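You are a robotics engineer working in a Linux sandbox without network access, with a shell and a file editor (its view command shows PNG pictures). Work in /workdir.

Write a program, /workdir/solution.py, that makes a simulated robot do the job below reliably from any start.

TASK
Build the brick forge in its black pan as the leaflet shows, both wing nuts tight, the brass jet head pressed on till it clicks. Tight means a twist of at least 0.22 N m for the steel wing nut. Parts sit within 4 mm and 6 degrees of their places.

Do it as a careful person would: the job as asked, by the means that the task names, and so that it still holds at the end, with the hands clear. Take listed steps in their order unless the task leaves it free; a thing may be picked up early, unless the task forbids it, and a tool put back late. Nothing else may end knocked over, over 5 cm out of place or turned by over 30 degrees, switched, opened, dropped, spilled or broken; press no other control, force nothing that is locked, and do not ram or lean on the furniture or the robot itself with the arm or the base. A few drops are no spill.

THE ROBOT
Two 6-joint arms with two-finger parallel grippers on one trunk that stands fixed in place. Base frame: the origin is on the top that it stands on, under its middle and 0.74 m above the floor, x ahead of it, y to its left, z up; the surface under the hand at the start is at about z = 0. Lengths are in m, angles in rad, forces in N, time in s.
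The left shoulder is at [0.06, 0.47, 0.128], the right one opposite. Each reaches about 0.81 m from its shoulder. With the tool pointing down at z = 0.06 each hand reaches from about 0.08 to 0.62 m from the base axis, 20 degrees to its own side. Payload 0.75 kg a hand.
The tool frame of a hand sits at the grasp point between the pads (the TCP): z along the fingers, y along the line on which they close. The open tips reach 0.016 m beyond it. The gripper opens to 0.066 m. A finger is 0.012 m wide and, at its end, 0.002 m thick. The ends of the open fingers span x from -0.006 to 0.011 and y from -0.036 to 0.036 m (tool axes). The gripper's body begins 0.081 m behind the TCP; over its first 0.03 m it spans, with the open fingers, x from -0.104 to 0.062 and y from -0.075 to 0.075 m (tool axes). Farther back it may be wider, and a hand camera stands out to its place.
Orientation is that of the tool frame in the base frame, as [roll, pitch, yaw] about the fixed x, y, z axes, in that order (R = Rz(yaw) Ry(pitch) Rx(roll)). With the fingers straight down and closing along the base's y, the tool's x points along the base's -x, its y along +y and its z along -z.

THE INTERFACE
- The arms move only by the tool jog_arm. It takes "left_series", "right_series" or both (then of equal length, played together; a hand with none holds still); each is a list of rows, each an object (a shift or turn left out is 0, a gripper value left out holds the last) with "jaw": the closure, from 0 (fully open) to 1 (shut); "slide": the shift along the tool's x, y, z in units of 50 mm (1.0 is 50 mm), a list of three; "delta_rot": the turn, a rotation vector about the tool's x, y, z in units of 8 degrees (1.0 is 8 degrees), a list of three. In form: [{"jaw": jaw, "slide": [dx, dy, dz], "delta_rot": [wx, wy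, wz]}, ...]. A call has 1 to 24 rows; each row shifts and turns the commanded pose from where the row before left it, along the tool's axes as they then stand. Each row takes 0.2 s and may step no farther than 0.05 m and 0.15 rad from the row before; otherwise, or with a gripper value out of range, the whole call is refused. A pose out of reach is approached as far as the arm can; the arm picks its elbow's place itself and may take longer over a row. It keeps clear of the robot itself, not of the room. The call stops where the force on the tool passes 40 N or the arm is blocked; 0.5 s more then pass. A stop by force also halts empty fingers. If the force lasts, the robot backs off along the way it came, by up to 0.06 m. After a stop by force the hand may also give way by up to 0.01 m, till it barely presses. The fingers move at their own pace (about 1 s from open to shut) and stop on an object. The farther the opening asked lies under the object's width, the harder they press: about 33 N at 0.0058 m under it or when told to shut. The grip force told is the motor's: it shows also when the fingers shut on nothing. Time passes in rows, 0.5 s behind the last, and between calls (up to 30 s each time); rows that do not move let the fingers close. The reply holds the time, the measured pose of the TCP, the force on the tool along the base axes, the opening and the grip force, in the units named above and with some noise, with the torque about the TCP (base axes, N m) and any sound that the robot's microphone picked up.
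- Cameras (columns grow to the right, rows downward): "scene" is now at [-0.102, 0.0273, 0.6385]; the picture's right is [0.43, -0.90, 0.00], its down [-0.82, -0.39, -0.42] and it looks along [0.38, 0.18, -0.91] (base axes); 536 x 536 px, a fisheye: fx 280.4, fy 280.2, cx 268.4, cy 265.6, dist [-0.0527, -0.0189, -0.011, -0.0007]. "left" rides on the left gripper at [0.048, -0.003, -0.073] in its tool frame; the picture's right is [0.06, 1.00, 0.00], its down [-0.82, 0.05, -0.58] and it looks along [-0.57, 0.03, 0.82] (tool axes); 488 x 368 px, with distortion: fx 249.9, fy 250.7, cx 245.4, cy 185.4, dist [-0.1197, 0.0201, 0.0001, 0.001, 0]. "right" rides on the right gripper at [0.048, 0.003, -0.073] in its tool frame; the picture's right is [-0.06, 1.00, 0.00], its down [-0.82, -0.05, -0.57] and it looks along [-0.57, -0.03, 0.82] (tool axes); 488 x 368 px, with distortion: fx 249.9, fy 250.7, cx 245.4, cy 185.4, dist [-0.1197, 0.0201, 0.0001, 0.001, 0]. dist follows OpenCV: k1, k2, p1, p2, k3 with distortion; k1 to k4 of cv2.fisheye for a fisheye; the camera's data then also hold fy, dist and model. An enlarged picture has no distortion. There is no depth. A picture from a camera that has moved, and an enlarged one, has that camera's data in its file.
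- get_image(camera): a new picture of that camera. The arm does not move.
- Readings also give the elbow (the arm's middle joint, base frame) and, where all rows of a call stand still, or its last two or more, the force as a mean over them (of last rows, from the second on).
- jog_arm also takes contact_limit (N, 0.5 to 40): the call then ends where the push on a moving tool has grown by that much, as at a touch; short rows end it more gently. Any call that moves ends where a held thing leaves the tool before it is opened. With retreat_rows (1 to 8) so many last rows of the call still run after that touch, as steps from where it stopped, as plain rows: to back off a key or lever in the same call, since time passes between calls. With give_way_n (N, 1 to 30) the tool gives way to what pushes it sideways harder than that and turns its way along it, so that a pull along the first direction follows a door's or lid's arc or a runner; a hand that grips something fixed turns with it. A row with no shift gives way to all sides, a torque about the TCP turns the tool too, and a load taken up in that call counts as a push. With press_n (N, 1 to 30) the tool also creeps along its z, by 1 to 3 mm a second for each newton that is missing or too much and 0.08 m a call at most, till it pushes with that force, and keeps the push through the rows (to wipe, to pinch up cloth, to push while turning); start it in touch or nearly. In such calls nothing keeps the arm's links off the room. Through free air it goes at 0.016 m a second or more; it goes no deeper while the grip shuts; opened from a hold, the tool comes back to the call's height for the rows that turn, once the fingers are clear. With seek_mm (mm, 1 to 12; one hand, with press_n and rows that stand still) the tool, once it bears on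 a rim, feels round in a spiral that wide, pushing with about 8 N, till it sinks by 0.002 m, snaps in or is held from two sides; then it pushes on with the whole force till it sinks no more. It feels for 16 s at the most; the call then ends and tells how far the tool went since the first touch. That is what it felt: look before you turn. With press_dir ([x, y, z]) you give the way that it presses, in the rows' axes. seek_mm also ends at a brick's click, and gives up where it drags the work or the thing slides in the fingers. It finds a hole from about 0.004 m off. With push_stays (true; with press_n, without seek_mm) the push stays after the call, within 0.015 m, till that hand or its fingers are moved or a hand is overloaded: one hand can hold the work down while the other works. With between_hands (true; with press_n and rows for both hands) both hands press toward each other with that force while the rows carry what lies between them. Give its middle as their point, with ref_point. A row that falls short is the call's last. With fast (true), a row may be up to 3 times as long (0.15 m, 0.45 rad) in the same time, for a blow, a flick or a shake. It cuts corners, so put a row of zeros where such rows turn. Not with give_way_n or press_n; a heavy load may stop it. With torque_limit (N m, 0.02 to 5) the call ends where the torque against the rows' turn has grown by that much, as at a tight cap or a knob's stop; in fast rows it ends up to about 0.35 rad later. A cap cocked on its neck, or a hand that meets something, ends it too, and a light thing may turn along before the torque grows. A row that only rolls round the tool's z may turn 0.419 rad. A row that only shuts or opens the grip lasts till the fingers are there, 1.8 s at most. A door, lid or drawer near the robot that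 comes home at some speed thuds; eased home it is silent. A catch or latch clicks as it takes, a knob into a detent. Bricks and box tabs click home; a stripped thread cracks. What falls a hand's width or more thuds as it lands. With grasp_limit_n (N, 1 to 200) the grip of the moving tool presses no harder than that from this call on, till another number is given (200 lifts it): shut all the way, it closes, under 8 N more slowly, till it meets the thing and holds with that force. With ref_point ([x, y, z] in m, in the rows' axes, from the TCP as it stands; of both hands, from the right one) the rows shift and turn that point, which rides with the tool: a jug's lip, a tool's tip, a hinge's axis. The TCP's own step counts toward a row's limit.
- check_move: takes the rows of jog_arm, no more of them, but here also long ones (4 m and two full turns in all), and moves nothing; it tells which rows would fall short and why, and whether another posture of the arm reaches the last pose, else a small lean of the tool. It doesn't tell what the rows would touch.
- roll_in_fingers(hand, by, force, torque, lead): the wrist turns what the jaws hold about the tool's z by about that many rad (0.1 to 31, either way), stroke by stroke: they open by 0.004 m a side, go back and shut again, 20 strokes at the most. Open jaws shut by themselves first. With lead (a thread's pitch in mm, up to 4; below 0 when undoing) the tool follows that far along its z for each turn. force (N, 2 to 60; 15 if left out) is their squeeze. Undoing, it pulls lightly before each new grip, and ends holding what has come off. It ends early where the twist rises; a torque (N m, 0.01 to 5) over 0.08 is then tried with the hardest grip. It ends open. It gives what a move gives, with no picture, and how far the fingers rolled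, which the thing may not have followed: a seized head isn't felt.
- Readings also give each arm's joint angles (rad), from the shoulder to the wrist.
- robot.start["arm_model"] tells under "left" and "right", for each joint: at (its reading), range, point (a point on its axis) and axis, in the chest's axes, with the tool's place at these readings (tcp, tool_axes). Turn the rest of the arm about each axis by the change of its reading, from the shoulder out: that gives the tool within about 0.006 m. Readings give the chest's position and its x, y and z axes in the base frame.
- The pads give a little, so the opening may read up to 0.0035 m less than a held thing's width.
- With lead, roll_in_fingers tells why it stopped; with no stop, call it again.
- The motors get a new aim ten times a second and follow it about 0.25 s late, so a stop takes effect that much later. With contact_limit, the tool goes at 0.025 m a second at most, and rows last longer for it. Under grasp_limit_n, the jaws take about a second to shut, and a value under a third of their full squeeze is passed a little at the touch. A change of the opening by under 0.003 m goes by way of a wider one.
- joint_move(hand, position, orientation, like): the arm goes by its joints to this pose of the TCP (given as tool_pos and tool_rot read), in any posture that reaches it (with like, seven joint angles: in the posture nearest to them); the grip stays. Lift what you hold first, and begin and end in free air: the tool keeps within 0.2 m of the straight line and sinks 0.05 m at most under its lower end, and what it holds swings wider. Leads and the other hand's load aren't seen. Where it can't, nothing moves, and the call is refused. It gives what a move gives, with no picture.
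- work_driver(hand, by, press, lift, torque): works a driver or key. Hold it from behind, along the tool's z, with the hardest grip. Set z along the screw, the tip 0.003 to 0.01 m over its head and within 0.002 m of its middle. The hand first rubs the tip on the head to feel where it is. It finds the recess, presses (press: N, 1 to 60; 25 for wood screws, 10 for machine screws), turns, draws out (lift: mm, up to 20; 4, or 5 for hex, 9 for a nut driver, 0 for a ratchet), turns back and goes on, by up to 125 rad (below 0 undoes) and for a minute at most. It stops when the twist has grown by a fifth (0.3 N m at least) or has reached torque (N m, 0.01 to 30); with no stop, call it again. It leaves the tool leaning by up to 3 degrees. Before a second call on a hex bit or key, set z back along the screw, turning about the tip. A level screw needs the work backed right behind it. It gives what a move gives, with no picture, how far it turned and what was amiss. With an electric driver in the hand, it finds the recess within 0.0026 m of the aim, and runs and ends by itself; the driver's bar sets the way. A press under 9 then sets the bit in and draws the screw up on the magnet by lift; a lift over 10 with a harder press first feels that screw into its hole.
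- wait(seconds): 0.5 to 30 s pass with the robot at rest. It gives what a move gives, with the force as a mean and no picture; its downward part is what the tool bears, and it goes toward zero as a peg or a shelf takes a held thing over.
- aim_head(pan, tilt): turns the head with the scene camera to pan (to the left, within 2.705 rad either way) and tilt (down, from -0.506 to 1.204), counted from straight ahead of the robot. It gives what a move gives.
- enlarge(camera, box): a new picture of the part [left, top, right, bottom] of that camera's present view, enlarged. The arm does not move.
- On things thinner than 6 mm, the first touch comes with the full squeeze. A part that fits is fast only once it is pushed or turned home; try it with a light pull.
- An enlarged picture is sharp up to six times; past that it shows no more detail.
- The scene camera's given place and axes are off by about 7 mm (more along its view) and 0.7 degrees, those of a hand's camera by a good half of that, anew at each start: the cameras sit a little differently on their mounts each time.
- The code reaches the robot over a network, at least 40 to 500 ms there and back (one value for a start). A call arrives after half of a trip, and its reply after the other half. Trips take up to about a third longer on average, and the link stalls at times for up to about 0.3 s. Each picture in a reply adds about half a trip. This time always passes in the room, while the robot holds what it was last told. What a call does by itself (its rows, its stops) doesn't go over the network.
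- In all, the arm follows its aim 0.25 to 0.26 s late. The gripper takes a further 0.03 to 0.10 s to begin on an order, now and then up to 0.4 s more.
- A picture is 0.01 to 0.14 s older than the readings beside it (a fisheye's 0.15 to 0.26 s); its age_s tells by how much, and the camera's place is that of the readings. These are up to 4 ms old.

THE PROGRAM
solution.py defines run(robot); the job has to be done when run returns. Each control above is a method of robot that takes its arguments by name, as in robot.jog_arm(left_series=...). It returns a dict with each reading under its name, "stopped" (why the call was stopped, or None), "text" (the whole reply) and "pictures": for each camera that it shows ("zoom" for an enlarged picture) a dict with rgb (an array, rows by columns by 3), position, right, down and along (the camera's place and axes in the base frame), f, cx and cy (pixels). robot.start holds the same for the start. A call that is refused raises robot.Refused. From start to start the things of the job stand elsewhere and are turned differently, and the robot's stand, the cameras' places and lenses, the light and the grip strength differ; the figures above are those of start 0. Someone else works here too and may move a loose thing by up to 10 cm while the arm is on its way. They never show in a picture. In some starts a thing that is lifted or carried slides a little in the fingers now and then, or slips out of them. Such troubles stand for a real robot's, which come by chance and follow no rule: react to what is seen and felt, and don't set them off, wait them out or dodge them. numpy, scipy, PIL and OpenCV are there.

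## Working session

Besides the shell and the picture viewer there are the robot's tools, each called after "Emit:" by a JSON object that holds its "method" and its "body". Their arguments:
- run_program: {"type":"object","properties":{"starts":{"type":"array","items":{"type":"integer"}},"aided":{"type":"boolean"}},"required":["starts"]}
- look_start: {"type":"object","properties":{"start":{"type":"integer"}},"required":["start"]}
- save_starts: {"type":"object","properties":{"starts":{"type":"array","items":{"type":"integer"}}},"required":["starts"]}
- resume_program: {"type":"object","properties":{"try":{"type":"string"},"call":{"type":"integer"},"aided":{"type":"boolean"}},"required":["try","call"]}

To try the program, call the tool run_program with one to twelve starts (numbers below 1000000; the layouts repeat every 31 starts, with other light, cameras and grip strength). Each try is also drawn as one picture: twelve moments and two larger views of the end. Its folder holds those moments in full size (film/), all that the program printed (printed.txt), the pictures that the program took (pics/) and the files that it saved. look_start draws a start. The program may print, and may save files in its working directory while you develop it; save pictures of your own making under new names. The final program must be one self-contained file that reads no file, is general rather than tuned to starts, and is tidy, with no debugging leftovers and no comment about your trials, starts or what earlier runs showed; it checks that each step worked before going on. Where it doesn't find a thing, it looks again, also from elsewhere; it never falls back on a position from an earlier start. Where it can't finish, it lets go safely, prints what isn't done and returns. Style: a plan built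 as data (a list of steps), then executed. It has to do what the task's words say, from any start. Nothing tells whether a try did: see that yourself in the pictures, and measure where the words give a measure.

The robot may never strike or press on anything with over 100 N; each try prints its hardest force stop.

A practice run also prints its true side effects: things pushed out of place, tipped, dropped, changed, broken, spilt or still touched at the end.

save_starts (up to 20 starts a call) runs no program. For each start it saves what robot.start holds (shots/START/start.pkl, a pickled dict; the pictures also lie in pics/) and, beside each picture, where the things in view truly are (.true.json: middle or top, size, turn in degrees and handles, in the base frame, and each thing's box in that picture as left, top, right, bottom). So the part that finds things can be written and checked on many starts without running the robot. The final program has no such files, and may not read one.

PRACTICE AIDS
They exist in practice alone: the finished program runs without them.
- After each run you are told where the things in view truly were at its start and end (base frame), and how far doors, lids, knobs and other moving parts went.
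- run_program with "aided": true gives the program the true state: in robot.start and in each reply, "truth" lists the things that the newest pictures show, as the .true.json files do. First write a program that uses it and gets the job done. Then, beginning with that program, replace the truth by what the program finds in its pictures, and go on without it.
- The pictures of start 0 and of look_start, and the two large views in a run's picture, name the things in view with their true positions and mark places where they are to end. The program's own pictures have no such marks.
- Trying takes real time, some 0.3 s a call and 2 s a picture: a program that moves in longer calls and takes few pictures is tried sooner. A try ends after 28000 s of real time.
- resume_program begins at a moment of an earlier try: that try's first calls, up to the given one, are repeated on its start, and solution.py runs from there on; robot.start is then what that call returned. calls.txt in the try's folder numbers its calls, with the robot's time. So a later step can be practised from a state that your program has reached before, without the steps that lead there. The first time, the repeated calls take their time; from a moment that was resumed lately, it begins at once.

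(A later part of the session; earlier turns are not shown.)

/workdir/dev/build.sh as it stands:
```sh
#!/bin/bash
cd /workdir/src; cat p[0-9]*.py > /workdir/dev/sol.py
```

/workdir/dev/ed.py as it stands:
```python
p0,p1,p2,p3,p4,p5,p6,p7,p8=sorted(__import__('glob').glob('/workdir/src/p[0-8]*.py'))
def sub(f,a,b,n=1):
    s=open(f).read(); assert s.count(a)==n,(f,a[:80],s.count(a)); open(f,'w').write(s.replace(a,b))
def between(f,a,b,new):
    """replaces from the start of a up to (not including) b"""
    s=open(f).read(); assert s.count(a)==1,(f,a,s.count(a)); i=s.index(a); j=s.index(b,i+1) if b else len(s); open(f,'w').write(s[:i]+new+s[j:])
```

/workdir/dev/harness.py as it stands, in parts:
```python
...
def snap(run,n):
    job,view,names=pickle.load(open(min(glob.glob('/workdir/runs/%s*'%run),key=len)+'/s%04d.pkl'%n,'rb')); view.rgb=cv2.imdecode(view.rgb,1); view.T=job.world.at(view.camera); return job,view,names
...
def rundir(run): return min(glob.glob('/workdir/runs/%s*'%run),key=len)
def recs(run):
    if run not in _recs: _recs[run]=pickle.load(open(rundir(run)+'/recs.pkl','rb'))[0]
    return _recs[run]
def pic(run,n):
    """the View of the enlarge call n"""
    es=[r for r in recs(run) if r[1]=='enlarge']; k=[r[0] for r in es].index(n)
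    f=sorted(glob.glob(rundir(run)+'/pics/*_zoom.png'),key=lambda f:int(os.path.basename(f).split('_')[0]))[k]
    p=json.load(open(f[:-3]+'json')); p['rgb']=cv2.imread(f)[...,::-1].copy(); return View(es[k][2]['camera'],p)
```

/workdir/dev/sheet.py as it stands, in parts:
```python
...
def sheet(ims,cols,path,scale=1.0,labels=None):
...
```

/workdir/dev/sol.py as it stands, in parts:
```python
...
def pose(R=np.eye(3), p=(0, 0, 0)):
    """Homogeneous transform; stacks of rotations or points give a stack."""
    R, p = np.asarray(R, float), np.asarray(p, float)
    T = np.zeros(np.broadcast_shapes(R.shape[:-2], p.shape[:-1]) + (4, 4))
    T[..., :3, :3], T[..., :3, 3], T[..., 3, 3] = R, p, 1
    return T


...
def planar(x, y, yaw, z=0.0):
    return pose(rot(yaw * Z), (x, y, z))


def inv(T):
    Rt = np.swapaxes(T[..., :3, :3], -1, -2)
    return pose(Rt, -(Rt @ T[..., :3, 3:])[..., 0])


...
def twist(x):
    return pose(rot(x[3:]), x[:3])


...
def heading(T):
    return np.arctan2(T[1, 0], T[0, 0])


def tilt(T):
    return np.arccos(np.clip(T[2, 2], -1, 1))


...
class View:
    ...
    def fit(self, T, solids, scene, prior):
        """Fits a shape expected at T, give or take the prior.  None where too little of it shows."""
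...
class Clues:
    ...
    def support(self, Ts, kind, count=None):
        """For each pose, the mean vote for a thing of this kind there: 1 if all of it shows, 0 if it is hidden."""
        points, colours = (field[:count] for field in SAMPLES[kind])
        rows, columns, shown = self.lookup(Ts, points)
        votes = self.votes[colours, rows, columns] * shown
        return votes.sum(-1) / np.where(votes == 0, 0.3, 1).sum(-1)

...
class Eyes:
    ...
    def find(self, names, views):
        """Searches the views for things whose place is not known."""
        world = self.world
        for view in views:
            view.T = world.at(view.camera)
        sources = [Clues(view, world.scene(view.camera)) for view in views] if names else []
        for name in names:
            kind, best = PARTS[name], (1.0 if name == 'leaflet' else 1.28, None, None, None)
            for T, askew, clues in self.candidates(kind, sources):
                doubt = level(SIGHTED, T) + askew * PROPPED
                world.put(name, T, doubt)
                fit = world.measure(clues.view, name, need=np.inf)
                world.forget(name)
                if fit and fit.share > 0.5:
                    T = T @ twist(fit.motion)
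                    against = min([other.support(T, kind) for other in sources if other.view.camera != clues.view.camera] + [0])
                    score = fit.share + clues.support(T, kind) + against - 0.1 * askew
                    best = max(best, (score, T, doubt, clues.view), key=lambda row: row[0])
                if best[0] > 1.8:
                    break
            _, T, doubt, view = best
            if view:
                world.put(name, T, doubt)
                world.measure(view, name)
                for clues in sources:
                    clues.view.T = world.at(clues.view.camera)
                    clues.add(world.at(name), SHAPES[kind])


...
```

Emit:
{"method": "run_program", "body": {"starts": [93,95,99,100,102,105,106,107,109,110,111,112], "aided": true}}

```text
start 93: the program ran to its end; ended at 1293 s after 701 calls; force stops 1, the hardest at 49 N; side effects: none; picture: runs/032_start93/film.png
truly, at the start (base frame, m): orange hearth tile middle [0.443, 0.178, 0.013], turned 71.0 degrees; back wall brick middle [0.579, 0.315, 0.043], turned -83.0 degrees; long wall brick middle [0.308, 0.299, 0.043], turned -101.0 degrees; long wall brick middle [0.291, 0.393, 0.043], turned -93.0 degrees; orange door brick middle [0.165, 0.109, 0.028], turned 103.0 degrees; forge roof middle [0.355, -0.26, 0.031], turned 173.0 degrees; burner tube middle [0.168, -0.312, 0.058], turned -127.0 degrees; steel wing nut middle [0.117, 0.005, 0.013], turned 21.0 degrees; steel wing nut middle [0.027, 0.262, 0.013], turned -72.0 degrees; brass jet head middle [0.233, -0.058, 0.027], turned -38.0 degrees; leaflet middle [0.601, -0.355, 0.133], turned -91.0 degrees
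truly, at the end (base frame, m): orange hearth tile middle [0.369, -0.001, 0.041], turned 90.0 degrees; back wall brick middle [0.463, 0.0, 0.071], turned -90.0 degrees; long wall brick middle [0.372, -0.047, 0.07], turned -91.0 degrees; long wall brick middle [0.371, 0.047, 0.07], turned -90.0 degrees; orange door brick middle [0.165, 0.109, 0.028], turned 103.0 degrees; forge roof middle [0.386, -0.001, 0.143], turned 89.0 degrees; burner tube middle [0.29, -0.216, 0.015], turned 3.0 degrees; steel wing nut middle [0.386, 0.089, 0.153], turned 98.0 degrees; steel wing nut middle [0.386, -0.089, 0.152], turned 91.0 degrees; brass jet head middle [0.233, -0.058, 0.027], turned -38.0 degrees; leaflet middle [0.601, -0.355, 0.133], turned -91.0 degrees
[244] DROP roof from [0.387, 0.001, 0.141] to [([0.387, 0.0, 0.144], 0)]
[244] lay the roof on: the right arm was dropped
[250] lay the roof on: the right arm was stopped in row 1 (right hand): the held thing left the tool; the commanded pose is now the measured one
[405] DROP second nut from [0.167, -0.002, 0.08] to [([0.386, 0.089, 0.153], 0)]
[405] start the right wing nut: the right arm was dropped
[527] tighten the right wing nut: the open hand met something
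[688] DROP tube from [0.356, -0.05, 0.21] to [([0.29, -0.216, 0.015], 90)]
[688] put the burner tube in: the right arm was dropped
, source, obstacles).values()), default=np.inf)
  File "/workdir/dev/sol.py", line 1415, in <genexpr>
    for costs, _ in self.taking(step, name, source, obstacles).values()), default=np.inf)
                    ~~~~~~~~~~~^^^^^^^^^^^^^^^^^^^^^^^^^^^^^^^
  File "/workdir/dev/sol.py", line 1398, in taking
    stops = [source @ tools, eased(side, source @ tools @ shift(z=-HOVER))] + [free @ tools] * (free is not source)
             ~~~~~~~^~~~~~~
ValueError: matmul: Input operand 1 has a mismatch in its core dimension 0, with gufunc signature (n?,k),(k,m?)->(n?,m?) (size 0 is different from 4)

cpu 220 sim 1288 calls 701 wall 03:50:21-04:29:38

start 95: the program ran to its end; ended at 424 s after 235 calls; force stops 0; side effects: none; picture: runs/032_start95/film.png
truly, at the start (base frame, m): orange hearth tile middle [0.37, 0.148, 0.012], turned -113.0 degrees; back wall brick middle [0.575, 0.227, 0.043], turned -175.0 degrees; long wall brick middle [0.376, 0.262, 0.043], turned 109.0 degrees; long wall brick middle [0.376, 0.36, 0.043], turned -98.0 degrees; orange door brick middle [0.063, -0.194, 0.028], turned 149.0 degrees; forge roof middle [0.383, -0.214, 0.031], turned 68.0 degrees; burner tube middle [0.145, -0.318, 0.058], turned 54.0 degrees; steel wing nut middle [0.202, 0.22, 0.013], turned 166.0 degrees; steel wing nut middle [0.614, 0.289, 0.013], turned 19.0 degrees; brass jet head middle [0.397, -0.421, 0.027], turned -173.0 degrees; leaflet middle [0.631, -0.279, 0.133], turned -89.0 degrees
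truly, at the end (base frame, m): orange hearth tile middle [0.367, 0.154, 0.013], turned -115.0 degrees; back wall brick middle [0.575, 0.227, 0.043], turned -175.0 degrees; long wall brick middle [0.375, 0.262, 0.043], turned 107.0 degrees; long wall brick middle [0.376, 0.36, 0.043], turned -98.0 degrees; orange door brick middle [0.063, -0.194, 0.028], turned 149.0 degrees; forge roof middle [0.383, -0.214, 0.031], turned 68.0 degrees; burner tube middle [0.145, -0.318, 0.058], turned 54.0 degrees; steel wing nut middle [0.202, 0.22, 0.013], turned 166.0 degrees; steel wing nut middle [0.614, 0.289, 0.013], turned 19.0 degrees; brass jet head middle [0.397, -0.421, 0.027], turned -173.0 degrees
[54] lay the hearth tile: the left arm was stopped in row 10 (left hand): the held thing left the tool; the commanded pose is now the measured one
[91] lay the hearth tile: the left arm was stopped in row 11 (left hand): the held thing left the tool; the commanded pose is now the measured one
[132] lay the hearth tile: the tile does not sit in the hand as it did
[173] lay the hearth tile: the tile does not sit in the hand as it did
[216] lay the hearth tile: the tile does not sit in the hand as it did
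[220] lay the hearth tile: the left arm was stopped in row 1 (left hand): the held thing left the tool; the commanded pose is now the measured one
[220] Stopped: could not lay the hearth tile.  Not done: lay the hearth tile, stand the back wall, stand the right wall, stand the left wall, lay the roof on, start the left wing nut, run the left wing nut down, start the right wing nut, run the right wing nut down, tighten the right wing nut, tighten the left wing nut, tighten the right wing nut again, put the burner tube in, press the jet head on, stand the door in its slot
cpu 161 sim 421 calls 235 wall 03:50:44-04:07:38

start 99: the program ran to its end; ended at 83 s after 33 calls; force stops 0; side effects: none; picture: runs/032_start99/film.png
truly, at the start (base frame, m): orange hearth tile middle [0.115, 0.148, 0.013], turned -144.0 degrees; back wall brick middle [0.296, 0.18, 0.043], turned -69.0 degrees; long wall brick middle [0.175, 0.317, 0.043], turned -172.0 degrees; long wall brick middle [0.467, 0.247, 0.043], turned -79.0 degrees; orange door brick middle [0.367, -0.414, 0.028], turned 179.0 degrees; forge roof middle [0.386, -0.251, 0.031], turned 86.0 degrees; burner tube middle [0.403, -0.536, 0.058], turned 177.0 degrees; steel wing nut middle [0.328, 0.323, 0.013], turned 79.0 degrees; steel wing nut middle [0.141, 0.02, 0.013], turned 41.0 degrees; brass jet head middle [0.201, -0.257, 0.03], turned -22.0 degrees; leaflet middle [0.612, -0.359, 0.133], turned -86.0 degrees
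truly, at the end (base frame, m): orange hearth tile middle [0.115, 0.148, 0.013], turned -144.0 degrees; back wall brick middle [0.296, 0.18, 0.043], turned -69.0 degrees; long wall brick middle [0.175, 0.317, 0.043], turned -172.0 degrees; long wall brick middle [0.467, 0.247, 0.043], turned -79.0 degrees; orange door brick middle [0.367, -0.414, 0.028], turned 179.0 degrees; forge roof middle [0.386, -0.251, 0.031], turned 86.0 degrees; burner tube middle [0.403, -0.536, 0.058], turned 177.0 degrees; steel wing nut middle [0.328, 0.323, 0.013], turned 79.0 degrees; steel wing nut middle [0.141, 0.02, 0.013], turned 41.0 degrees; brass jet head middle [0.201, -0.257, 0.03], turned -22.0 degrees; leaflet middle [0.612, -0.359, 0.133], turned -86.0 degrees
, source, obstacles).values()), default=np.inf)
  File "/workdir/dev/sol.py", line 1415, in <genexpr>
    for costs, _ in self.taking(step, name, source, obstacles).values()), default=np.inf)
                    ~~~~~~~~~~~^^^^^^^^^^^^^^^^^^^^^^^^^^^^^^^
  File "/workdir/dev/sol.py", line 1398, in taking
    stops = [source @ tools, eased(side, source @ tools @ shift(z=-HOVER))] + [free @ tools] * (free is not source)
             ~~~~~~~^~~~~~~
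ValueError: matmul: Input operand 1 has a mismatch in its core dimension 0, with gufunc signature (n?,k),(k,m?)->(n?,m?) (size 0 is different from 4)

cpu 46 sim 83 calls 33 wall 03:51:09-03:56:35

start 100: the program ran to its end; ended at 1492 s after 1065 calls; force stops 0; side effects: none; picture: runs/032_start100/film.png
truly, at the start (base frame, m): orange hearth tile middle [0.192, 0.243, 0.013], turned 135.0 degrees; back wall brick middle [0.333, 0.292, 0.043], turned 103.0 degrees; long wall brick middle [0.136, 0.073, 0.043], turned 41.0 degrees; long wall brick middle [0.476, 0.209, 0.043], turned -129.0 degrees; orange door brick middle [0.195, -0.056, 0.028], turned 53.0 degrees; forge roof middle [0.366, -0.247, 0.031], turned -80.0 degrees; burner tube middle [0.338, -0.461, 0.058], turned -88.0 degrees; steel wing nut middle [0.564, 0.359, 0.013], turned 146.0 degrees; steel wing nut middle [0.472, 0.358, 0.013], turned 138.0 degrees; brass jet head middle [0.134, -0.218, 0.027], turned -129.0 degrees; leaflet middle [0.617, -0.215, 0.133], turned -88.0 degrees
truly, at the end (base frame, m): orange hearth tile middle [0.37, 0.0, 0.041], turned 90.0 degrees; back wall brick middle [0.463, 0.0, 0.071], turned 90.0 degrees; long wall brick middle [0.372, -0.046, 0.07], turned -90.0 degrees; long wall brick middle [0.369, 0.048, 0.07], turned -90.0 degrees; orange door brick middle [0.27, 0.0, 0.064], turned 94.0 degrees; forge roof middle [0.387, 0.0, 0.143], turned -90.0 degrees; burner tube middle [0.387, 0.001, 0.179], turned -74.0 degrees; steel wing nut middle [0.387, -0.089, 0.152], turned -94.0 degrees; steel wing nut middle [0.386, 0.089, 0.153], turned -78.0 degrees; brass jet head middle [0.387, 0.0, 0.248], turned -68.0 degrees
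[150] lay the hearth tile: the tile does not go down into its place
[423] DROP first nut from [0.524, 0.289, 0.029] to [([0.541, 0.312, 0.013], 0), ([0.472, 0.358, 0.013], 0)]
[423] start the left wing nut: the left arm was dropped
[780] tighten the right wing nut again: the fingers did not close on the hub of the first nut
[796] tighten the right wing nut again: the fingers did not close on the hub of the first nut
[812] tighten the right wing nut again: the fingers did not close on the hub of the first nut
[863] DROP tube from [0.471, -0.344, 0.035] to [([0.453, -0.367, 0.058], 0)]
[863] put the burner tube in: the right arm was dropped
[940] DROP jet head from [0.252, -0.155, 0.062] to [([0.234, -0.168, 0.027], 0)]
[940] press the jet head on: the right arm was dropped
[1030] DROP door from [0.271, -0.003, 0.061] to [([0.27, 0.0, 0.064], 28)]
[1030] stand the door in its slot: the left arm was dropped
[1046] stand the door in its slot: no door can be reached
[1050] stand the door in its slot: no door can be reached
[1054] stand the door in its slot: no door can be reached
[1058] stand the door in its slot: no door can be reached
[1062] stand the door in its slot: no door can be reached
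[1062] FAILED could not stand the door in its slot
[1065] The forge is built.
cpu 336 sim 1492 calls 1065 wall 03:51:07-04:38:33

start 102: the program ran to its end; ended at 192 s after 122 calls; force stops 0; side effects: none; picture: runs/032_start102/film.png
truly, at the start (base frame, m): orange hearth tile middle [0.454, 0.227, 0.013], turned 90.0 degrees; back wall brick middle [0.155, 0.041, 0.043], turned 72.0 degrees; long wall brick middle [0.243, 0.26, 0.043], turned -81.0 degrees; long wall brick middle [0.536, 0.368, 0.043], turned 92.0 degrees; orange door brick middle [0.063, -0.212, 0.028], turned -1.0 degrees; forge roof middle [0.356, -0.144, 0.031], turned 167.0 degrees; burner tube middle [0.181, -0.206, 0.058], turned 60.0 degrees; steel wing nut middle [0.328, 0.385, 0.013], turned -71.0 degrees; steel wing nut middle [0.162, 0.374, 0.013], turned -156.0 degrees; brass jet head middle [0.178, -0.059, 0.027], turned 114.0 degrees
truly, at the end (base frame, m): orange hearth tile middle [0.372, 0.0, 0.041], turned 90.0 degrees; back wall brick middle [0.213, 0.037, 0.035], turned 93.0 degrees; long wall brick middle [0.243, 0.26, 0.043], turned -81.0 degrees; long wall brick middle [0.536, 0.368, 0.043], turned 92.0 degrees; orange door brick middle [0.063, -0.212, 0.028], turned -1.0 degrees; forge roof middle [0.356, -0.144, 0.031], turned 167.0 degrees; burner tube middle [0.181, -0.206, 0.058], turned 60.0 degrees; steel wing nut middle [0.328, 0.385, 0.013], turned -71.0 degrees; steel wing nut middle [0.162, 0.374, 0.013], turned -156.0 degrees; brass jet head middle [0.178, -0.059, 0.027], turned 114.0 degrees; leaflet middle [0.611, -0.326, 0.133], turned -90.0 degrees
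[93] DROP back wall from [0.249, 0.053, 0.13] to [([0.213, 0.037, 0.035], 58)]
[93] stand the back wall: the right arm was dropped
[107] stand the back wall: no back can be reached
[110] stand the back wall: no back can be reached
[113] stand the back wall: no back can be reached
[116] stand the back wall: no back can be reached
[119] stand the back wall: no back can be reached
[119] Stopped: could not stand the back wall.  Not done: stand the back wall, stand the right wall, stand the left wall, lay the roof on, start the left wing nut, run the left wing nut down, start the right wing nut, run the right wing nut down, tighten the right wing nut, tighten the left wing nut, tighten the right wing nut again, put the burner tube in, press the jet head on, stand the door in its slot
cpu 68 sim 192 calls 122 wall 03:50:42-03:59:29

start 105: the program ran to its end; ended at 1340 s after 853 calls; force stops 1, the hardest at 43 N; side effects: none; picture: runs/032_start105/film.png
truly, at the start (base frame, m): orange hearth tile middle [0.401, 0.181, 0.013], turned -13.0 degrees; back wall brick middle [0.272, 0.212, 0.043], turned -174.0 degrees; long wall brick middle [0.096, 0.246, 0.043], turned -55.0 degrees; long wall brick middle [0.233, 0.462, 0.043], turned -160.0 degrees; orange door brick middle [0.181, -0.113, 0.028], turned -31.0 degrees; forge roof middle [0.376, -0.197, 0.031], turned -4.0 degrees; burner tube middle [0.196, -0.23, 0.058], turned 42.0 degrees; steel wing nut middle [0.151, 0.092, 0.013], turned -102.0 degrees; steel wing nut middle [0.382, 0.437, 0.013], turned -8.0 degrees; brass jet head middle [0.404, -0.366, 0.027], turned -167.0 degrees; leaflet middle [0.62, -0.286, 0.133], turned -93.0 degrees
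truly, at the end (base frame, m): orange hearth tile middle [0.371, 0.0, 0.041], turned 90.0 degrees; back wall brick middle [0.462, 0.001, 0.071], turned 90.0 degrees; long wall brick middle [0.372, -0.046, 0.071], turned 90.0 degrees; long wall brick middle [0.371, 0.047, 0.071], turned -90.0 degrees; orange door brick middle [0.263, -0.007, 0.068], turned -54.0 degrees; forge roof middle [0.387, 0.001, 0.145], turned -90.0 degrees; burner tube middle [0.388, 0.003, 0.181], turned -12.0 degrees; steel wing nut middle [0.386, 0.089, 0.152], turned -86.0 degrees; steel wing nut middle [0.476, 0.23, 0.008], turned 90.0 degrees; brass jet head middle [0.388, 0.005, 0.25], turned 113.0 degrees
[226] stand the left wall: the left arm was stopped in row 23 (left hand): the held thing left the tool; the commanded pose is now the measured one
[351] DROP first nut from [0.423, 0.201, 0.12] to [([0.151, 0.092, 0.013], 0), ([0.476, 0.23, 0.008], 120)]
[351] start the left wing nut: the left arm was dropped
[463] start the right wing nut: the left arm was stopped in row 4 (left hand): the force on the tool passed its limit at 43 N (the readings are from after the stop); the commanded pose is now the measured one
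[472] start the right wing nut: no nut can be reached
[475] start the right wing nut: no nut can be reached
[478] start the right wing nut: no nut can be reached
[481] start the right wing nut: no nut can be reached
[484] start the right wing nut: no nut can be reached
[484] FAILED could not start the right wing nut
[567] DROP tube from [0.386, -0.001, 0.224] to [([0.391, -0.327, 0.015], 90)]
[567] put the burner tube in: the right arm was dropped
[732] DROP jet head from [0.39, 0.001, 0.244] to [([0.387, 0.005, 0.252], 2)]
[732] press the jet head on: the right arm was dropped
[818] DROP door from [0.272, 0.001, 0.072] to [([0.263, -0.007, 0.068], 0)]
[818] stand the door in its slot: the right arm was dropped
[834] stand the door in its slot: no door can be reached
[838] stand the door in its slot: no door can be reached
[842] stand the door in its slot: no door can be reached
[846] stand the door in its slot: no door can be reached
[850] stand the door in its slot: no door can be reached
[850] FAILED could not stand the door in its slot
[853] The forge is built.
cpu 331 sim 1340 calls 853 wall 03:50:40-04:33:41

start 106: the program ran to its end; ended at 795 s after 347 calls; force stops 0; side effects: none; picture: runs/032_start106/film.png
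truly, at the start (base frame, m): orange hearth tile middle [0.33, 0.211, 0.013], turned -105.0 degrees; back wall brick middle [0.202, 0.31, 0.043], turned -97.0 degrees; long wall brick middle [0.034, 0.251, 0.043], turned -38.0 degrees; long wall brick middle [0.423, 0.517, 0.043], turned -35.0 degrees; orange door brick middle [0.153, -0.34, 0.028], turned -83.0 degrees; forge roof middle [0.331, -0.243, 0.031], turned -170.0 degrees; burner tube middle [0.113, -0.155, 0.058], turned -31.0 degrees; steel wing nut middle [0.206, 0.131, 0.013], turned -1.0 degrees; steel wing nut middle [0.464, 0.332, 0.013], turned -120.0 degrees; brass jet head middle [0.217, -0.04, 0.027], turned -111.0 degrees; leaflet middle [0.607, -0.221, 0.133], turned -94.0 degrees
truly, at the end (base frame, m): orange hearth tile middle [0.371, 0.05, 0.041], turned -90.0 degrees; back wall brick middle [0.463, 0.05, 0.071], turned -90.0 degrees; long wall brick middle [0.372, 0.004, 0.071], turned 90.0 degrees; long wall brick middle [0.369, 0.098, 0.071], turned -90.0 degrees; orange door brick middle [0.153, -0.34, 0.028], turned -83.0 degrees; forge roof middle [0.331, -0.243, 0.031], turned -170.0 degrees; burner tube middle [0.113, -0.155, 0.058], turned -31.0 degrees; steel wing nut middle [0.206, 0.131, 0.013], turned -1.0 degrees; steel wing nut middle [0.464, 0.332, 0.013], turned -120.0 degrees; brass jet head middle [0.217, -0.04, 0.027], turned -111.0 degrees
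[105] DROP tile from [0.35, 0.151, 0.214] to [([0.346, 0.241, 0.013], 180)]
[105] lay the hearth tile: the left arm was dropped
[166] stand the back wall: the door has been moved
[200] stand the back wall: the back wall is not where it should be
[326] lay the roof on: no roof can be reached
[332] lay the roof on: no roof can be reached
[335] lay the roof on: no roof can be reached
[338] lay the roof on: no roof can be reached
[341] lay the roof on: no roof can be reached
[344] lay the roof on: no roof can be reached
[344] Stopped: could not lay the roof on.  Not done: lay the roof on, start the left wing nut, run the left wing nut down, start the right wing nut, run the right wing nut down, tighten the right wing nut, tighten the left wing nut, tighten the right wing nut again, put the burner tube in, press the jet head on, stand the door in its slot
cpu 403 sim 794 calls 347 wall 03:51:10-04:18:04

start 107: the program ran to its end; ended at 1459 s after 971 calls; force stops 0; side effects: none; picture: runs/032_start107/film.png
truly, at the start (base frame, m): orange hearth tile middle [0.178, -0.058, 0.013], turned -15.0 degrees; back wall brick middle [0.369, 0.211, 0.043], turned 178.0 degrees; long wall brick middle [0.325, 0.091, 0.043], turned 82.0 degrees; long wall brick middle [0.187, 0.281, 0.043], turned -170.0 degrees; orange door brick middle [0.189, -0.198, 0.028], turned 17.0 degrees; forge roof middle [0.391, -0.371, 0.031], turned -87.0 degrees; burner tube middle [0.227, -0.405, 0.064], turned -81.0 degrees; steel wing nut middle [0.16, 0.081, 0.013], turned -111.0 degrees; steel wing nut middle [0.614, 0.229, 0.013], turned -172.0 degrees; brass jet head middle [0.341, -0.169, 0.027], turned -109.0 degrees; leaflet middle [0.625, -0.255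, 0.133], turned -87.0 degrees
truly, at the end (base frame, m): orange hearth tile middle [0.371, -0.05, 0.041], turned -90.0 degrees; back wall brick middle [0.462, -0.049, 0.071], turned 90.0 degrees; long wall brick middle [0.37, -0.098, 0.07], turned -90.0 degrees; long wall brick middle [0.37, -0.002, 0.07], turned -90.0 degrees; orange door brick middle [0.274, -0.049, 0.056], turned 91.0 degrees; forge roof middle [0.387, -0.05, 0.143], turned -90.0 degrees; burner tube middle [0.388, -0.05, 0.179], turned -81.0 degrees; steel wing nut middle [0.386, 0.039, 0.153], turned -84.0 degrees; steel wing nut middle [0.386, -0.139, 0.152], turned 87.0 degrees; brass jet head middle [0.388, -0.05, 0.248], turned -110.0 degrees
[91] DROP tile from [0.177, -0.058, 0.067] to [([0.178, -0.058, 0.013], 0)]
[91] lay the hearth tile: the right arm was dropped
[119] lay the hearth tile: the tile is not where it should be
[319] DROP second wall from [0.36, -0.003, 0.067] to [([0.37, -0.098, 0.071], 0), ([0.359, 0.003, 0.077], 12)]
[319] stand the left wall: the left arm was dropped
[396] DROP roof from [0.391, -0.048, 0.147] to [([0.387, -0.05, 0.144], 0)]
[396] lay the roof on: the right arm was dropped
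[433] DROP first nut from [0.369, 0.042, 0.181] to [([0.216, 0.076, 0.013], 0), ([0.614, 0.229, 0.013], 0)]
[433] start the left wing nut: the left arm was dropped
[594] DROP second nut from [0.202, -0.096, 0.075] to [([0.386, 0.039, 0.153], 0), ([0.199, -0.096, 0.013], 0)]
[594] start the right wing nut: the right arm was dropped
[955] DROP door from [0.28, -0.049, 0.053] to [([0.274, -0.049, 0.056], 0)]
[955] stand the door in its slot: the right arm was dropped
[971] The forge is built.
cpu 352 sim 1428 calls 971 wall 03:50:22-04:38:42

start 109: the program ran to its end; ended at 1418 s after 885 calls; force stops 0; side effects: none; picture: runs/032_start109/film.png
truly, at the start (base frame, m): orange hearth tile middle [0.355, 0.293, 0.013], turned -93.0 degrees; back wall brick middle [0.546, 0.197, 0.043], turned 12.0 degrees; long wall brick middle [0.165, 0.071, 0.043], turned -130.0 degrees; long wall brick middle [0.06, 0.211, 0.043], turned -89.0 degrees; orange door brick middle [0.172, -0.266, 0.028], turned 61.0 degrees; forge roof middle [0.374, -0.257, 0.031], turned -168.0 degrees; burner tube middle [0.428, -0.408, 0.058], turned -164.0 degrees; steel wing nut middle [0.256, 0.381, 0.013], turned -172.0 degrees; steel wing nut middle [0.282, 0.155, 0.013], turned 103.0 degrees; brass jet head middle [0.159, -0.341, 0.027], turned 131.0 degrees; leaflet middle [0.611, -0.331, 0.133], turned -90.0 degrees
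truly, at the end (base frame, m): orange hearth tile middle [0.37, -0.001, 0.041], turned -90.0 degrees; back wall brick middle [0.462, -0.001, 0.071], turned -90.0 degrees; long wall brick middle [0.369, -0.048, 0.07], turned 90.0 degrees; long wall brick middle [0.37, 0.048, 0.07], turned -90.0 degrees; orange door brick middle [0.275, -0.001, 0.056], turned 90.0 degrees; forge roof middle [0.388, 0.001, 0.143], turned -90.0 degrees; burner tube middle [0.388, 0.001, 0.179], turned -135.0 degrees; steel wing nut middle [0.386, 0.089, 0.153], turned -80.0 degrees; steel wing nut middle [0.386, -0.089, 0.152], turned 90.0 degrees; brass jet head middle [0.387, 0.0, 0.248], turned -15.0 degrees; leaflet middle [0.611, -0.331, 0.133], turned -90.0 degrees
[68] DROP tile from [0.368, -0.009, 0.044] to [([0.37, -0.001, 0.041], 0)]
[68] lay the hearth tile: the left arm was dropped
[148] DROP second wall from [0.224, 0.072, 0.068] to [([0.199, 0.076, 0.043], 0), ([0.06, 0.211, 0.043], 0)]
[148] stand the right wall: the right arm was dropped
[434] DROP second nut from [0.209, -0.132, 0.034] to [([0.386, 0.089, 0.153], 0), ([0.191, -0.104, 0.013], 0)]
[434] start the right wing nut: the right arm was dropped
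[744] DROP jet head from [0.374, -0.04, 0.279] to [([0.489, -0.276, 0.015], 90)]
[744] press the jet head on: the right arm was dropped
[885] The forge is built.
cpu 268 sim 1417 calls 885 wall 03:51:06-04:34:52

start 110: the program ran to its end; ended at 87 s after 33 calls; force stops 0; side effects: none; picture: runs/032_start110/film.png
truly, at the start (base frame, m): orange hearth tile middle [0.554, 0.236, 0.013], turned 163.0 degrees; back wall brick middle [0.567, 0.053, 0.043], turned 167.0 degrees; long wall brick middle [0.086, 0.176, 0.043], turned -58.0 degrees; long wall brick middle [0.276, 0.281, 0.043], turned -123.0 degrees; orange door brick middle [0.123, -0.317, 0.028], turned 105.0 degrees; forge roof middle [0.391, -0.239, 0.031], turned 172.0 degrees; burner tube middle [0.303, -0.406, 0.058], turned -44.0 degrees; steel wing nut middle [0.206, 0.139, 0.013], turned -124.0 degrees; steel wing nut middle [0.216, 0.406, 0.013], turned -115.0 degrees; brass jet head middle [0.177, -0.099, 0.027], turned -152.0 degrees; leaflet middle [0.629, -0.224, 0.133], turned -89.0 degrees
truly, at the end (base frame, m): orange hearth tile middle [0.554, 0.236, 0.013], turned 163.0 degrees; back wall brick middle [0.567, 0.053, 0.043], turned 167.0 degrees; long wall brick middle [0.086, 0.176, 0.043], turned -58.0 degrees; long wall brick middle [0.276, 0.281, 0.043], turned -123.0 degrees; orange door brick middle [0.123, -0.317, 0.028], turned 105.0 degrees; forge roof middle [0.391, -0.239, 0.031], turned 172.0 degrees; burner tube middle [0.303, -0.406, 0.058], turned -44.0 degrees; steel wing nut middle [0.206, 0.139, 0.013], turned -124.0 degrees; steel wing nut middle [0.216, 0.406, 0.013], turned -115.0 degrees; brass jet head middle [0.177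, -0.099, 0.027], turned -152.0 degrees
, source, obstacles).values()), default=np.inf)
  File "/workdir/dev/sol.py", line 1415, in <genexpr>
    for costs, _ in self.taking(step, name, source, obstacles).values()), default=np.inf)
                    ~~~~~~~~~~~^^^^^^^^^^^^^^^^^^^^^^^^^^^^^^^
  File "/workdir/dev/sol.py", line 1398, in taking
    stops = [source @ tools, eased(side, source @ tools @ shift(z=-HOVER))] + [free @ tools] * (free is not source)
             ~~~~~~~^~~~~~~
ValueError: matmul: Input operand 1 has a mismatch in its core dimension 0, with gufunc signature (n?,k),(k,m?)->(n?,m?) (size 0 is different from 4)

cpu 43 sim 87 calls 33 wall 03:50:38-03:56:03

start 111: the program ran to its end; ended at 939 s after 434 calls; force stops 1, the hardest at 45 N; side effects: none; picture: runs/032_start111/film.png
truly, at the start (base frame, m): orange hearth tile middle [0.248, 0.409, 0.013], turned 103.0 degrees; back wall brick middle [0.57, 0.124, 0.043], turned -74.0 degrees; long wall brick middle [0.183, 0.267, 0.043], turned 51.0 degrees; long wall brick middle [0.528, 0.359, 0.043], turned -112.0 degrees; orange door brick middle [0.436, -0.44, 0.028], turned -171.0 degrees; forge roof middle [0.39, -0.245, 0.031], turned 84.0 degrees; burner tube middle [0.244, -0.532, 0.058], turned -115.0 degrees; steel wing nut middle [0.21, 0.01, 0.013], turned 27.0 degrees; steel wing nut middle [0.207, 0.076, 0.013], turned -54.0 degrees; brass jet head middle [0.125, -0.1, 0.027], turned 22.0 degrees; leaflet middle [0.619, -0.276, 0.133], turned -90.0 degrees
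truly, at the end (base frame, m): orange hearth tile middle [0.369, 0.001, 0.041], turned 90.0 degrees; back wall brick middle [0.462, 0.0, 0.071], turned -89.0 degrees; long wall brick middle [0.198, -0.125, 0.043], turned 0.0 degrees; long wall brick middle [0.372, -0.055, 0.072], turned -90.0 degrees; orange door brick middle [0.436, -0.44, 0.028], turned -171.0 degrees; forge roof middle [0.39, -0.245, 0.031], turned 84.0 degrees; burner tube middle [0.244, -0.532, 0.058], turned -115.0 degrees; steel wing nut middle [0.21, 0.01, 0.013], turned 27.0 degrees; steel wing nut middle [0.207, 0.076, 0.013], turned -54.0 degrees; brass jet head middle [0.125, -0.1, 0.027], turned 22.0 degrees
[138] DROP first wall from [0.372, -0.043, 0.147] to [([0.183, 0.267, 0.043], 0), ([0.388, -0.045, 0.125], 52)]
[138] stand the right wall: the left arm was dropped
[182] stand the right wall: the left arm was stopped in row 5 (left hand): the force on the tool passed its limit at 45 N (the readings are from after the stop); the commanded pose is now the measured one
[255] stand the right wall: the second wall does not sit in the hand as it did
[325] stand the right wall: the second wall does not sit in the hand as it did
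[374] stand the right wall: the left arm was short of reach
[410] stand the right wall: the second wall does not sit in the hand as it did
[410] Stopped: could not stand the right wall.  Not done: stand the right wall, stand the left wall, lay the roof on, start the left wing nut, run the left wing nut down, start the right wing nut, run the right wing nut down, tighten the right wing nut, tighten the left wing nut, tighten the right wing nut again, put the burner tube in, press the jet head on, stand the door in its slot
cpu 200 sim 935 calls 434 wall 03:50:22-04:20:17

start 112: the program ran to its end; ended at 1130 s after 736 calls; force stops 0; side effects: none; picture: runs/032_start112/film.png
truly, at the start (base frame, m): orange hearth tile middle [0.365, 0.152, 0.013], turned 79.0 degrees; back wall brick middle [0.32, 0.431, 0.043], turned -7.0 degrees; long wall brick middle [0.27, 0.302, 0.043], turned -102.0 degrees; long wall brick middle [0.527, 0.231, 0.043], turned 45.0 degrees; orange door brick middle [0.192, -0.064, 0.028], turned -145.0 degrees; forge roof middle [0.4, -0.285, 0.031], turned -90.0 degrees; burner tube middle [0.318, -0.43, 0.058], turned 178.0 degrees; steel wing nut middle [0.161, 0.084, 0.013], turned 112.0 degrees; steel wing nut middle [0.037, 0.186, 0.013], turned -135.0 degrees; brass jet head middle [0.202, -0.219, 0.027], turned 84.0 degrees; leaflet middle [0.619, -0.234, 0.133], turned -93.0 degrees
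truly, at the end (base frame, m): orange hearth tile middle [0.369, -0.001, 0.041], turned 90.0 degrees; back wall brick middle [0.463, 0.001, 0.071], turned -90.0 degrees; long wall brick middle [0.371, -0.048, 0.071], turned -90.0 degrees; long wall brick middle [0.369, 0.048, 0.071], turned 90.0 degrees; orange door brick middle [0.275, -0.001, 0.056], turned -90.0 degrees; forge roof middle [0.387, 0.001, 0.146], turned -89.0 degrees; burner tube middle [0.429, -0.096, 0.086], turned 160.0 degrees; steel wing nut middle [0.256, 0.053, 0.009], turned -103.0 degrees; steel wing nut middle [0.387, 0.089, 0.152], turned -67.0 degrees; brass jet head middle [0.202, -0.219, 0.027], turned 84.0 degrees
[48] lay the hearth tile: the tile is not where it should be
[165] stand the right wall: the first wall is not where it should be
[437] DROP second nut from [0.298, -0.011, 0.175] to [([0.224, 0.035, 0.009], 90), ([0.386, 0.089, 0.153], 0)]
[437] start the right wing nut: the right arm was dropped
[481] start the right wing nut: the fingers did not close on the second nut
[496] start the right wing nut: no nut can be reached
[499] start the right wing nut: no nut can be reached
[502] start the right wing nut: no nut can be reached
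[505] start the right wing nut: no nut can be reached
[505] FAILED could not start the right wing nut
[573] put the burner tube in: the tube is not where it should be
[601] DROP tube from [0.434, -0.061, 0.202] to [([0.429, -0.096, 0.086], 0)]
[601] put the burner tube in: the right arm was dropped
[624] put the burner tube in: no tube can be reached
[631] put the burner tube in: no tube can be reached
[634] put the burner tube in: no tube can be reached
[637] put the burner tube in: no tube can be reached
[637] FAILED could not put the burner tube in
[664] DROP door from [0.276, 0.006, 0.108] to [([0.184, 0.065, 0.028], 180)]
[664] stand the door in its slot: the right arm was dropped
[736] The forge is built.
cpu 345 sim 1129 calls 736 wall 03:50:21-04:27:12
```

```bash
cd /workdir/dev; export OMP_NUM_THREADS=1 OPENBLAS_NUM_THREADS=1; cat > t34.py <<'EOF'
from harness import *
def last(run):
    n=int(sorted(glob.glob(rundir(run)+'/s0*.pkl'))[-1][-8:-4]); return snap(run,n)[0]
if __name__=='__main__':
  for run in ('032_start99','032_start110','032_start93','032_start106'):
    job=last(run); w=job.world; print(run,w.at('pan')[:3,3]*1e3,tilt(w.at('pan'))/DEG,{n:round(w.at(n)[2,3]*1e3,1) for n in w.poses})
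EOF
python t34.py; grep -E "PICK|PRINT" ../runs/032_start106/log.txt | tail -12 | cut -c1-200
```

```text
032_start99 [381.74  -5.44  -7.2 ] 0.4442061193334562 {'pan': np.float64(-7.2), 'leaflet': np.float64(-1.2), 'roof': np.float64(-0.3), 'first wall': np.float64(-4.5), 'second wall': np.float64(-0.7), 'back wall': np.float64(-1.2), 'tile': np.float64(-0.4), 'door': np.float64(-0.0), 'jet head': np.float64(-0.1), 'tube': np.float64(-0.0), 'first nut': np.float64(-0.0), 'second nut': np.float64(-0.1)}
032_start110 [385.5   52.2   -5.53] 0.5421906380377199 {'pan': np.float64(-5.5), 'leaflet': np.float64(-1.2), 'roof': np.float64(-3.3), 'first wall': np.float64(-0.8), 'second wall': np.float64(-1.0), 'back wall': np.float64(-0.4), 'tile': np.float64(-0.6), 'door': np.float64(-0.7), 'jet head': np.float64(0.1), 'tube': np.float64(-0.1), 'first nut': np.float64(-0.1), 'second nut': np.float64(-0.2)}
032_start93 [384.57  -1.14  -3.31] 0.31629687806758594 {'pan': np.float64(-3.3), 'leaflet': np.float64(-5.7), 'first wall': np.float64(25.4), 'second wall': np.float64(25.1), 'back wall': np.float64(24.4), 'tile': np.float64(24.2), 'door': np.float64(-0.6), 'jet head': np.float64(0.1), 'tube': np.float64(13.0), 'first nut': np.float64(137.1), 'roof': np.float64(109.8), 'second nut': np.float64(136.6)}
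032_start106 [386.11  48.39  22.75] 1.185023557172315 {'pan': np.float64(22.8), 'first wall': np.float64(49.9), 'second wall': np.float64(49.1), 'jet head': np.float64(0.1), 'roof': np.float64(-0.2), 'leaflet': np.float64(-0.8), 'tube': np.float64(8.6), 'first nut': np.float64(41.0), 'second nut': np.float64(47.3), 'tile': np.float64(49.3), 'door': np.float64(16.4), 'back wall': np.float64(51.1)}
[180 495] PICK back wall left cost 0.4 lean -20 open 0.052 at [0.213, 0.32, 0.001] 84
[200 538] PRINT stand the back wall: the back wall is not where it should be
[209 574] PICK back wall left cost 0.6 lean -34 open 0.052 at [0.218, 0.316, 0.003] -104
[245 627] PICK first wall left cost 0.6 lean -20 open 0.052 at [0.035, 0.258, 0.004] 52
[286 692] PICK second wall left cost 0.6 lean -20 open 0.052 at [0.436, 0.53, 0.004] 55
[326 754] PRINT lay the roof on: no roof can be reached
[332 769] PRINT lay the roof on: no roof can be reached
[335 774] PRINT lay the roof on: no roof can be reached
[338 780] PRINT lay the roof on: no roof can be reached
[341 784] PRINT lay the roof on: no roof can be reached
[344 789] PRINT lay the roof on: no roof can be reached
[344 789] PRINT Stopped: could not lay the roof on.  Not done: lay the roof on, start the left wing nut, run the left wing nut down, start the right wing nut, run the right wing nut down, tighten the 
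```

```bash
cd /workdir/dev; export OMP_NUM_THREADS=1 OPENBLAS_NUM_THREADS=1; python - <<'EOF'
from ed import *
sub(p7,"""                    T = T @ twist(fit.motion)
                    against = min([other.support(T, kind) for other in sources if other.view.camera != clues.view.camera] + [0])
                    score = fit.share + clues.support(T, kind) + against - 0.1 * askew
                    best = max(best, (score, T, doubt, clues.view), key=lambda row: row[0])
""","""                    seen = T @ twist(fit.motion)
                    against = min([other.support(seen, kind) for other in sources if other.view.camera != clues.view.camera] + [0])
                    score = fit.share + clues.support(seen, kind) + against - 0.1 * askew
                    resting = planar(*seen[:2, 3], heading(seen @ inv(T)), T[2, 3]) @ pose(T[:3, :3])
                    best = max(best, (score, seen if askew else resting, doubt, clues.view), key=lambda row: row[0])
""")
EOF
bash build.sh; cat > lastpics.py <<'EOF'
from harness import *
import sys
ims=[]
for a in sys.argv[1:]:
    run,n=a.split(':'); es=[r[0] for r in recs(run) if r[1]=='enlarge' and r[2]['camera']=='scene' and r[0]>=int(n)]
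    ims.append(pic(run,es[0]).rgb)
sheet(ims,3,'/tmp/a.png',1)
EOF
for r in 100:1030 105:818 102:93 111:138 112:601 105:351; do echo $r $(grep -E "^\[[0-9]+ " ../runs/032_start${r%:*}/log.txt | awk -v n=${r#*:} '{a=substr($1,2)+0; if(a>=n && a<n+22 && $3=="look") print $1,$4,$6}' | tr '\n' ' '); done
python - <<'EOF'
from harness import *
ims=[]
for run,n in (('100',1030),('105',818),('102',93),('111',138),('112',601),('112',437)):
    run='032_start'+run; es=[r for r in recs(run) if r[1]=='enlarge' and r[2]['camera']=='scene' and r[0]>=n]
    ims.append(pic(run,es[2][0]).rgb)
sheet(ims,3,'/tmp/a.png',1)
EOF
```

```text
100:1030 [1046 scene pan [1050 scene pan
105:818 [834 scene pan [838 scene pan
102:93
111:138 [156 left pan [156 scene d[2, [156 left second [156 scene second [159 left second
112:601 [615 scene pan
105:351 [369 left pan [369 scene d[3, [369 left second [369 scene second [372 left second
```

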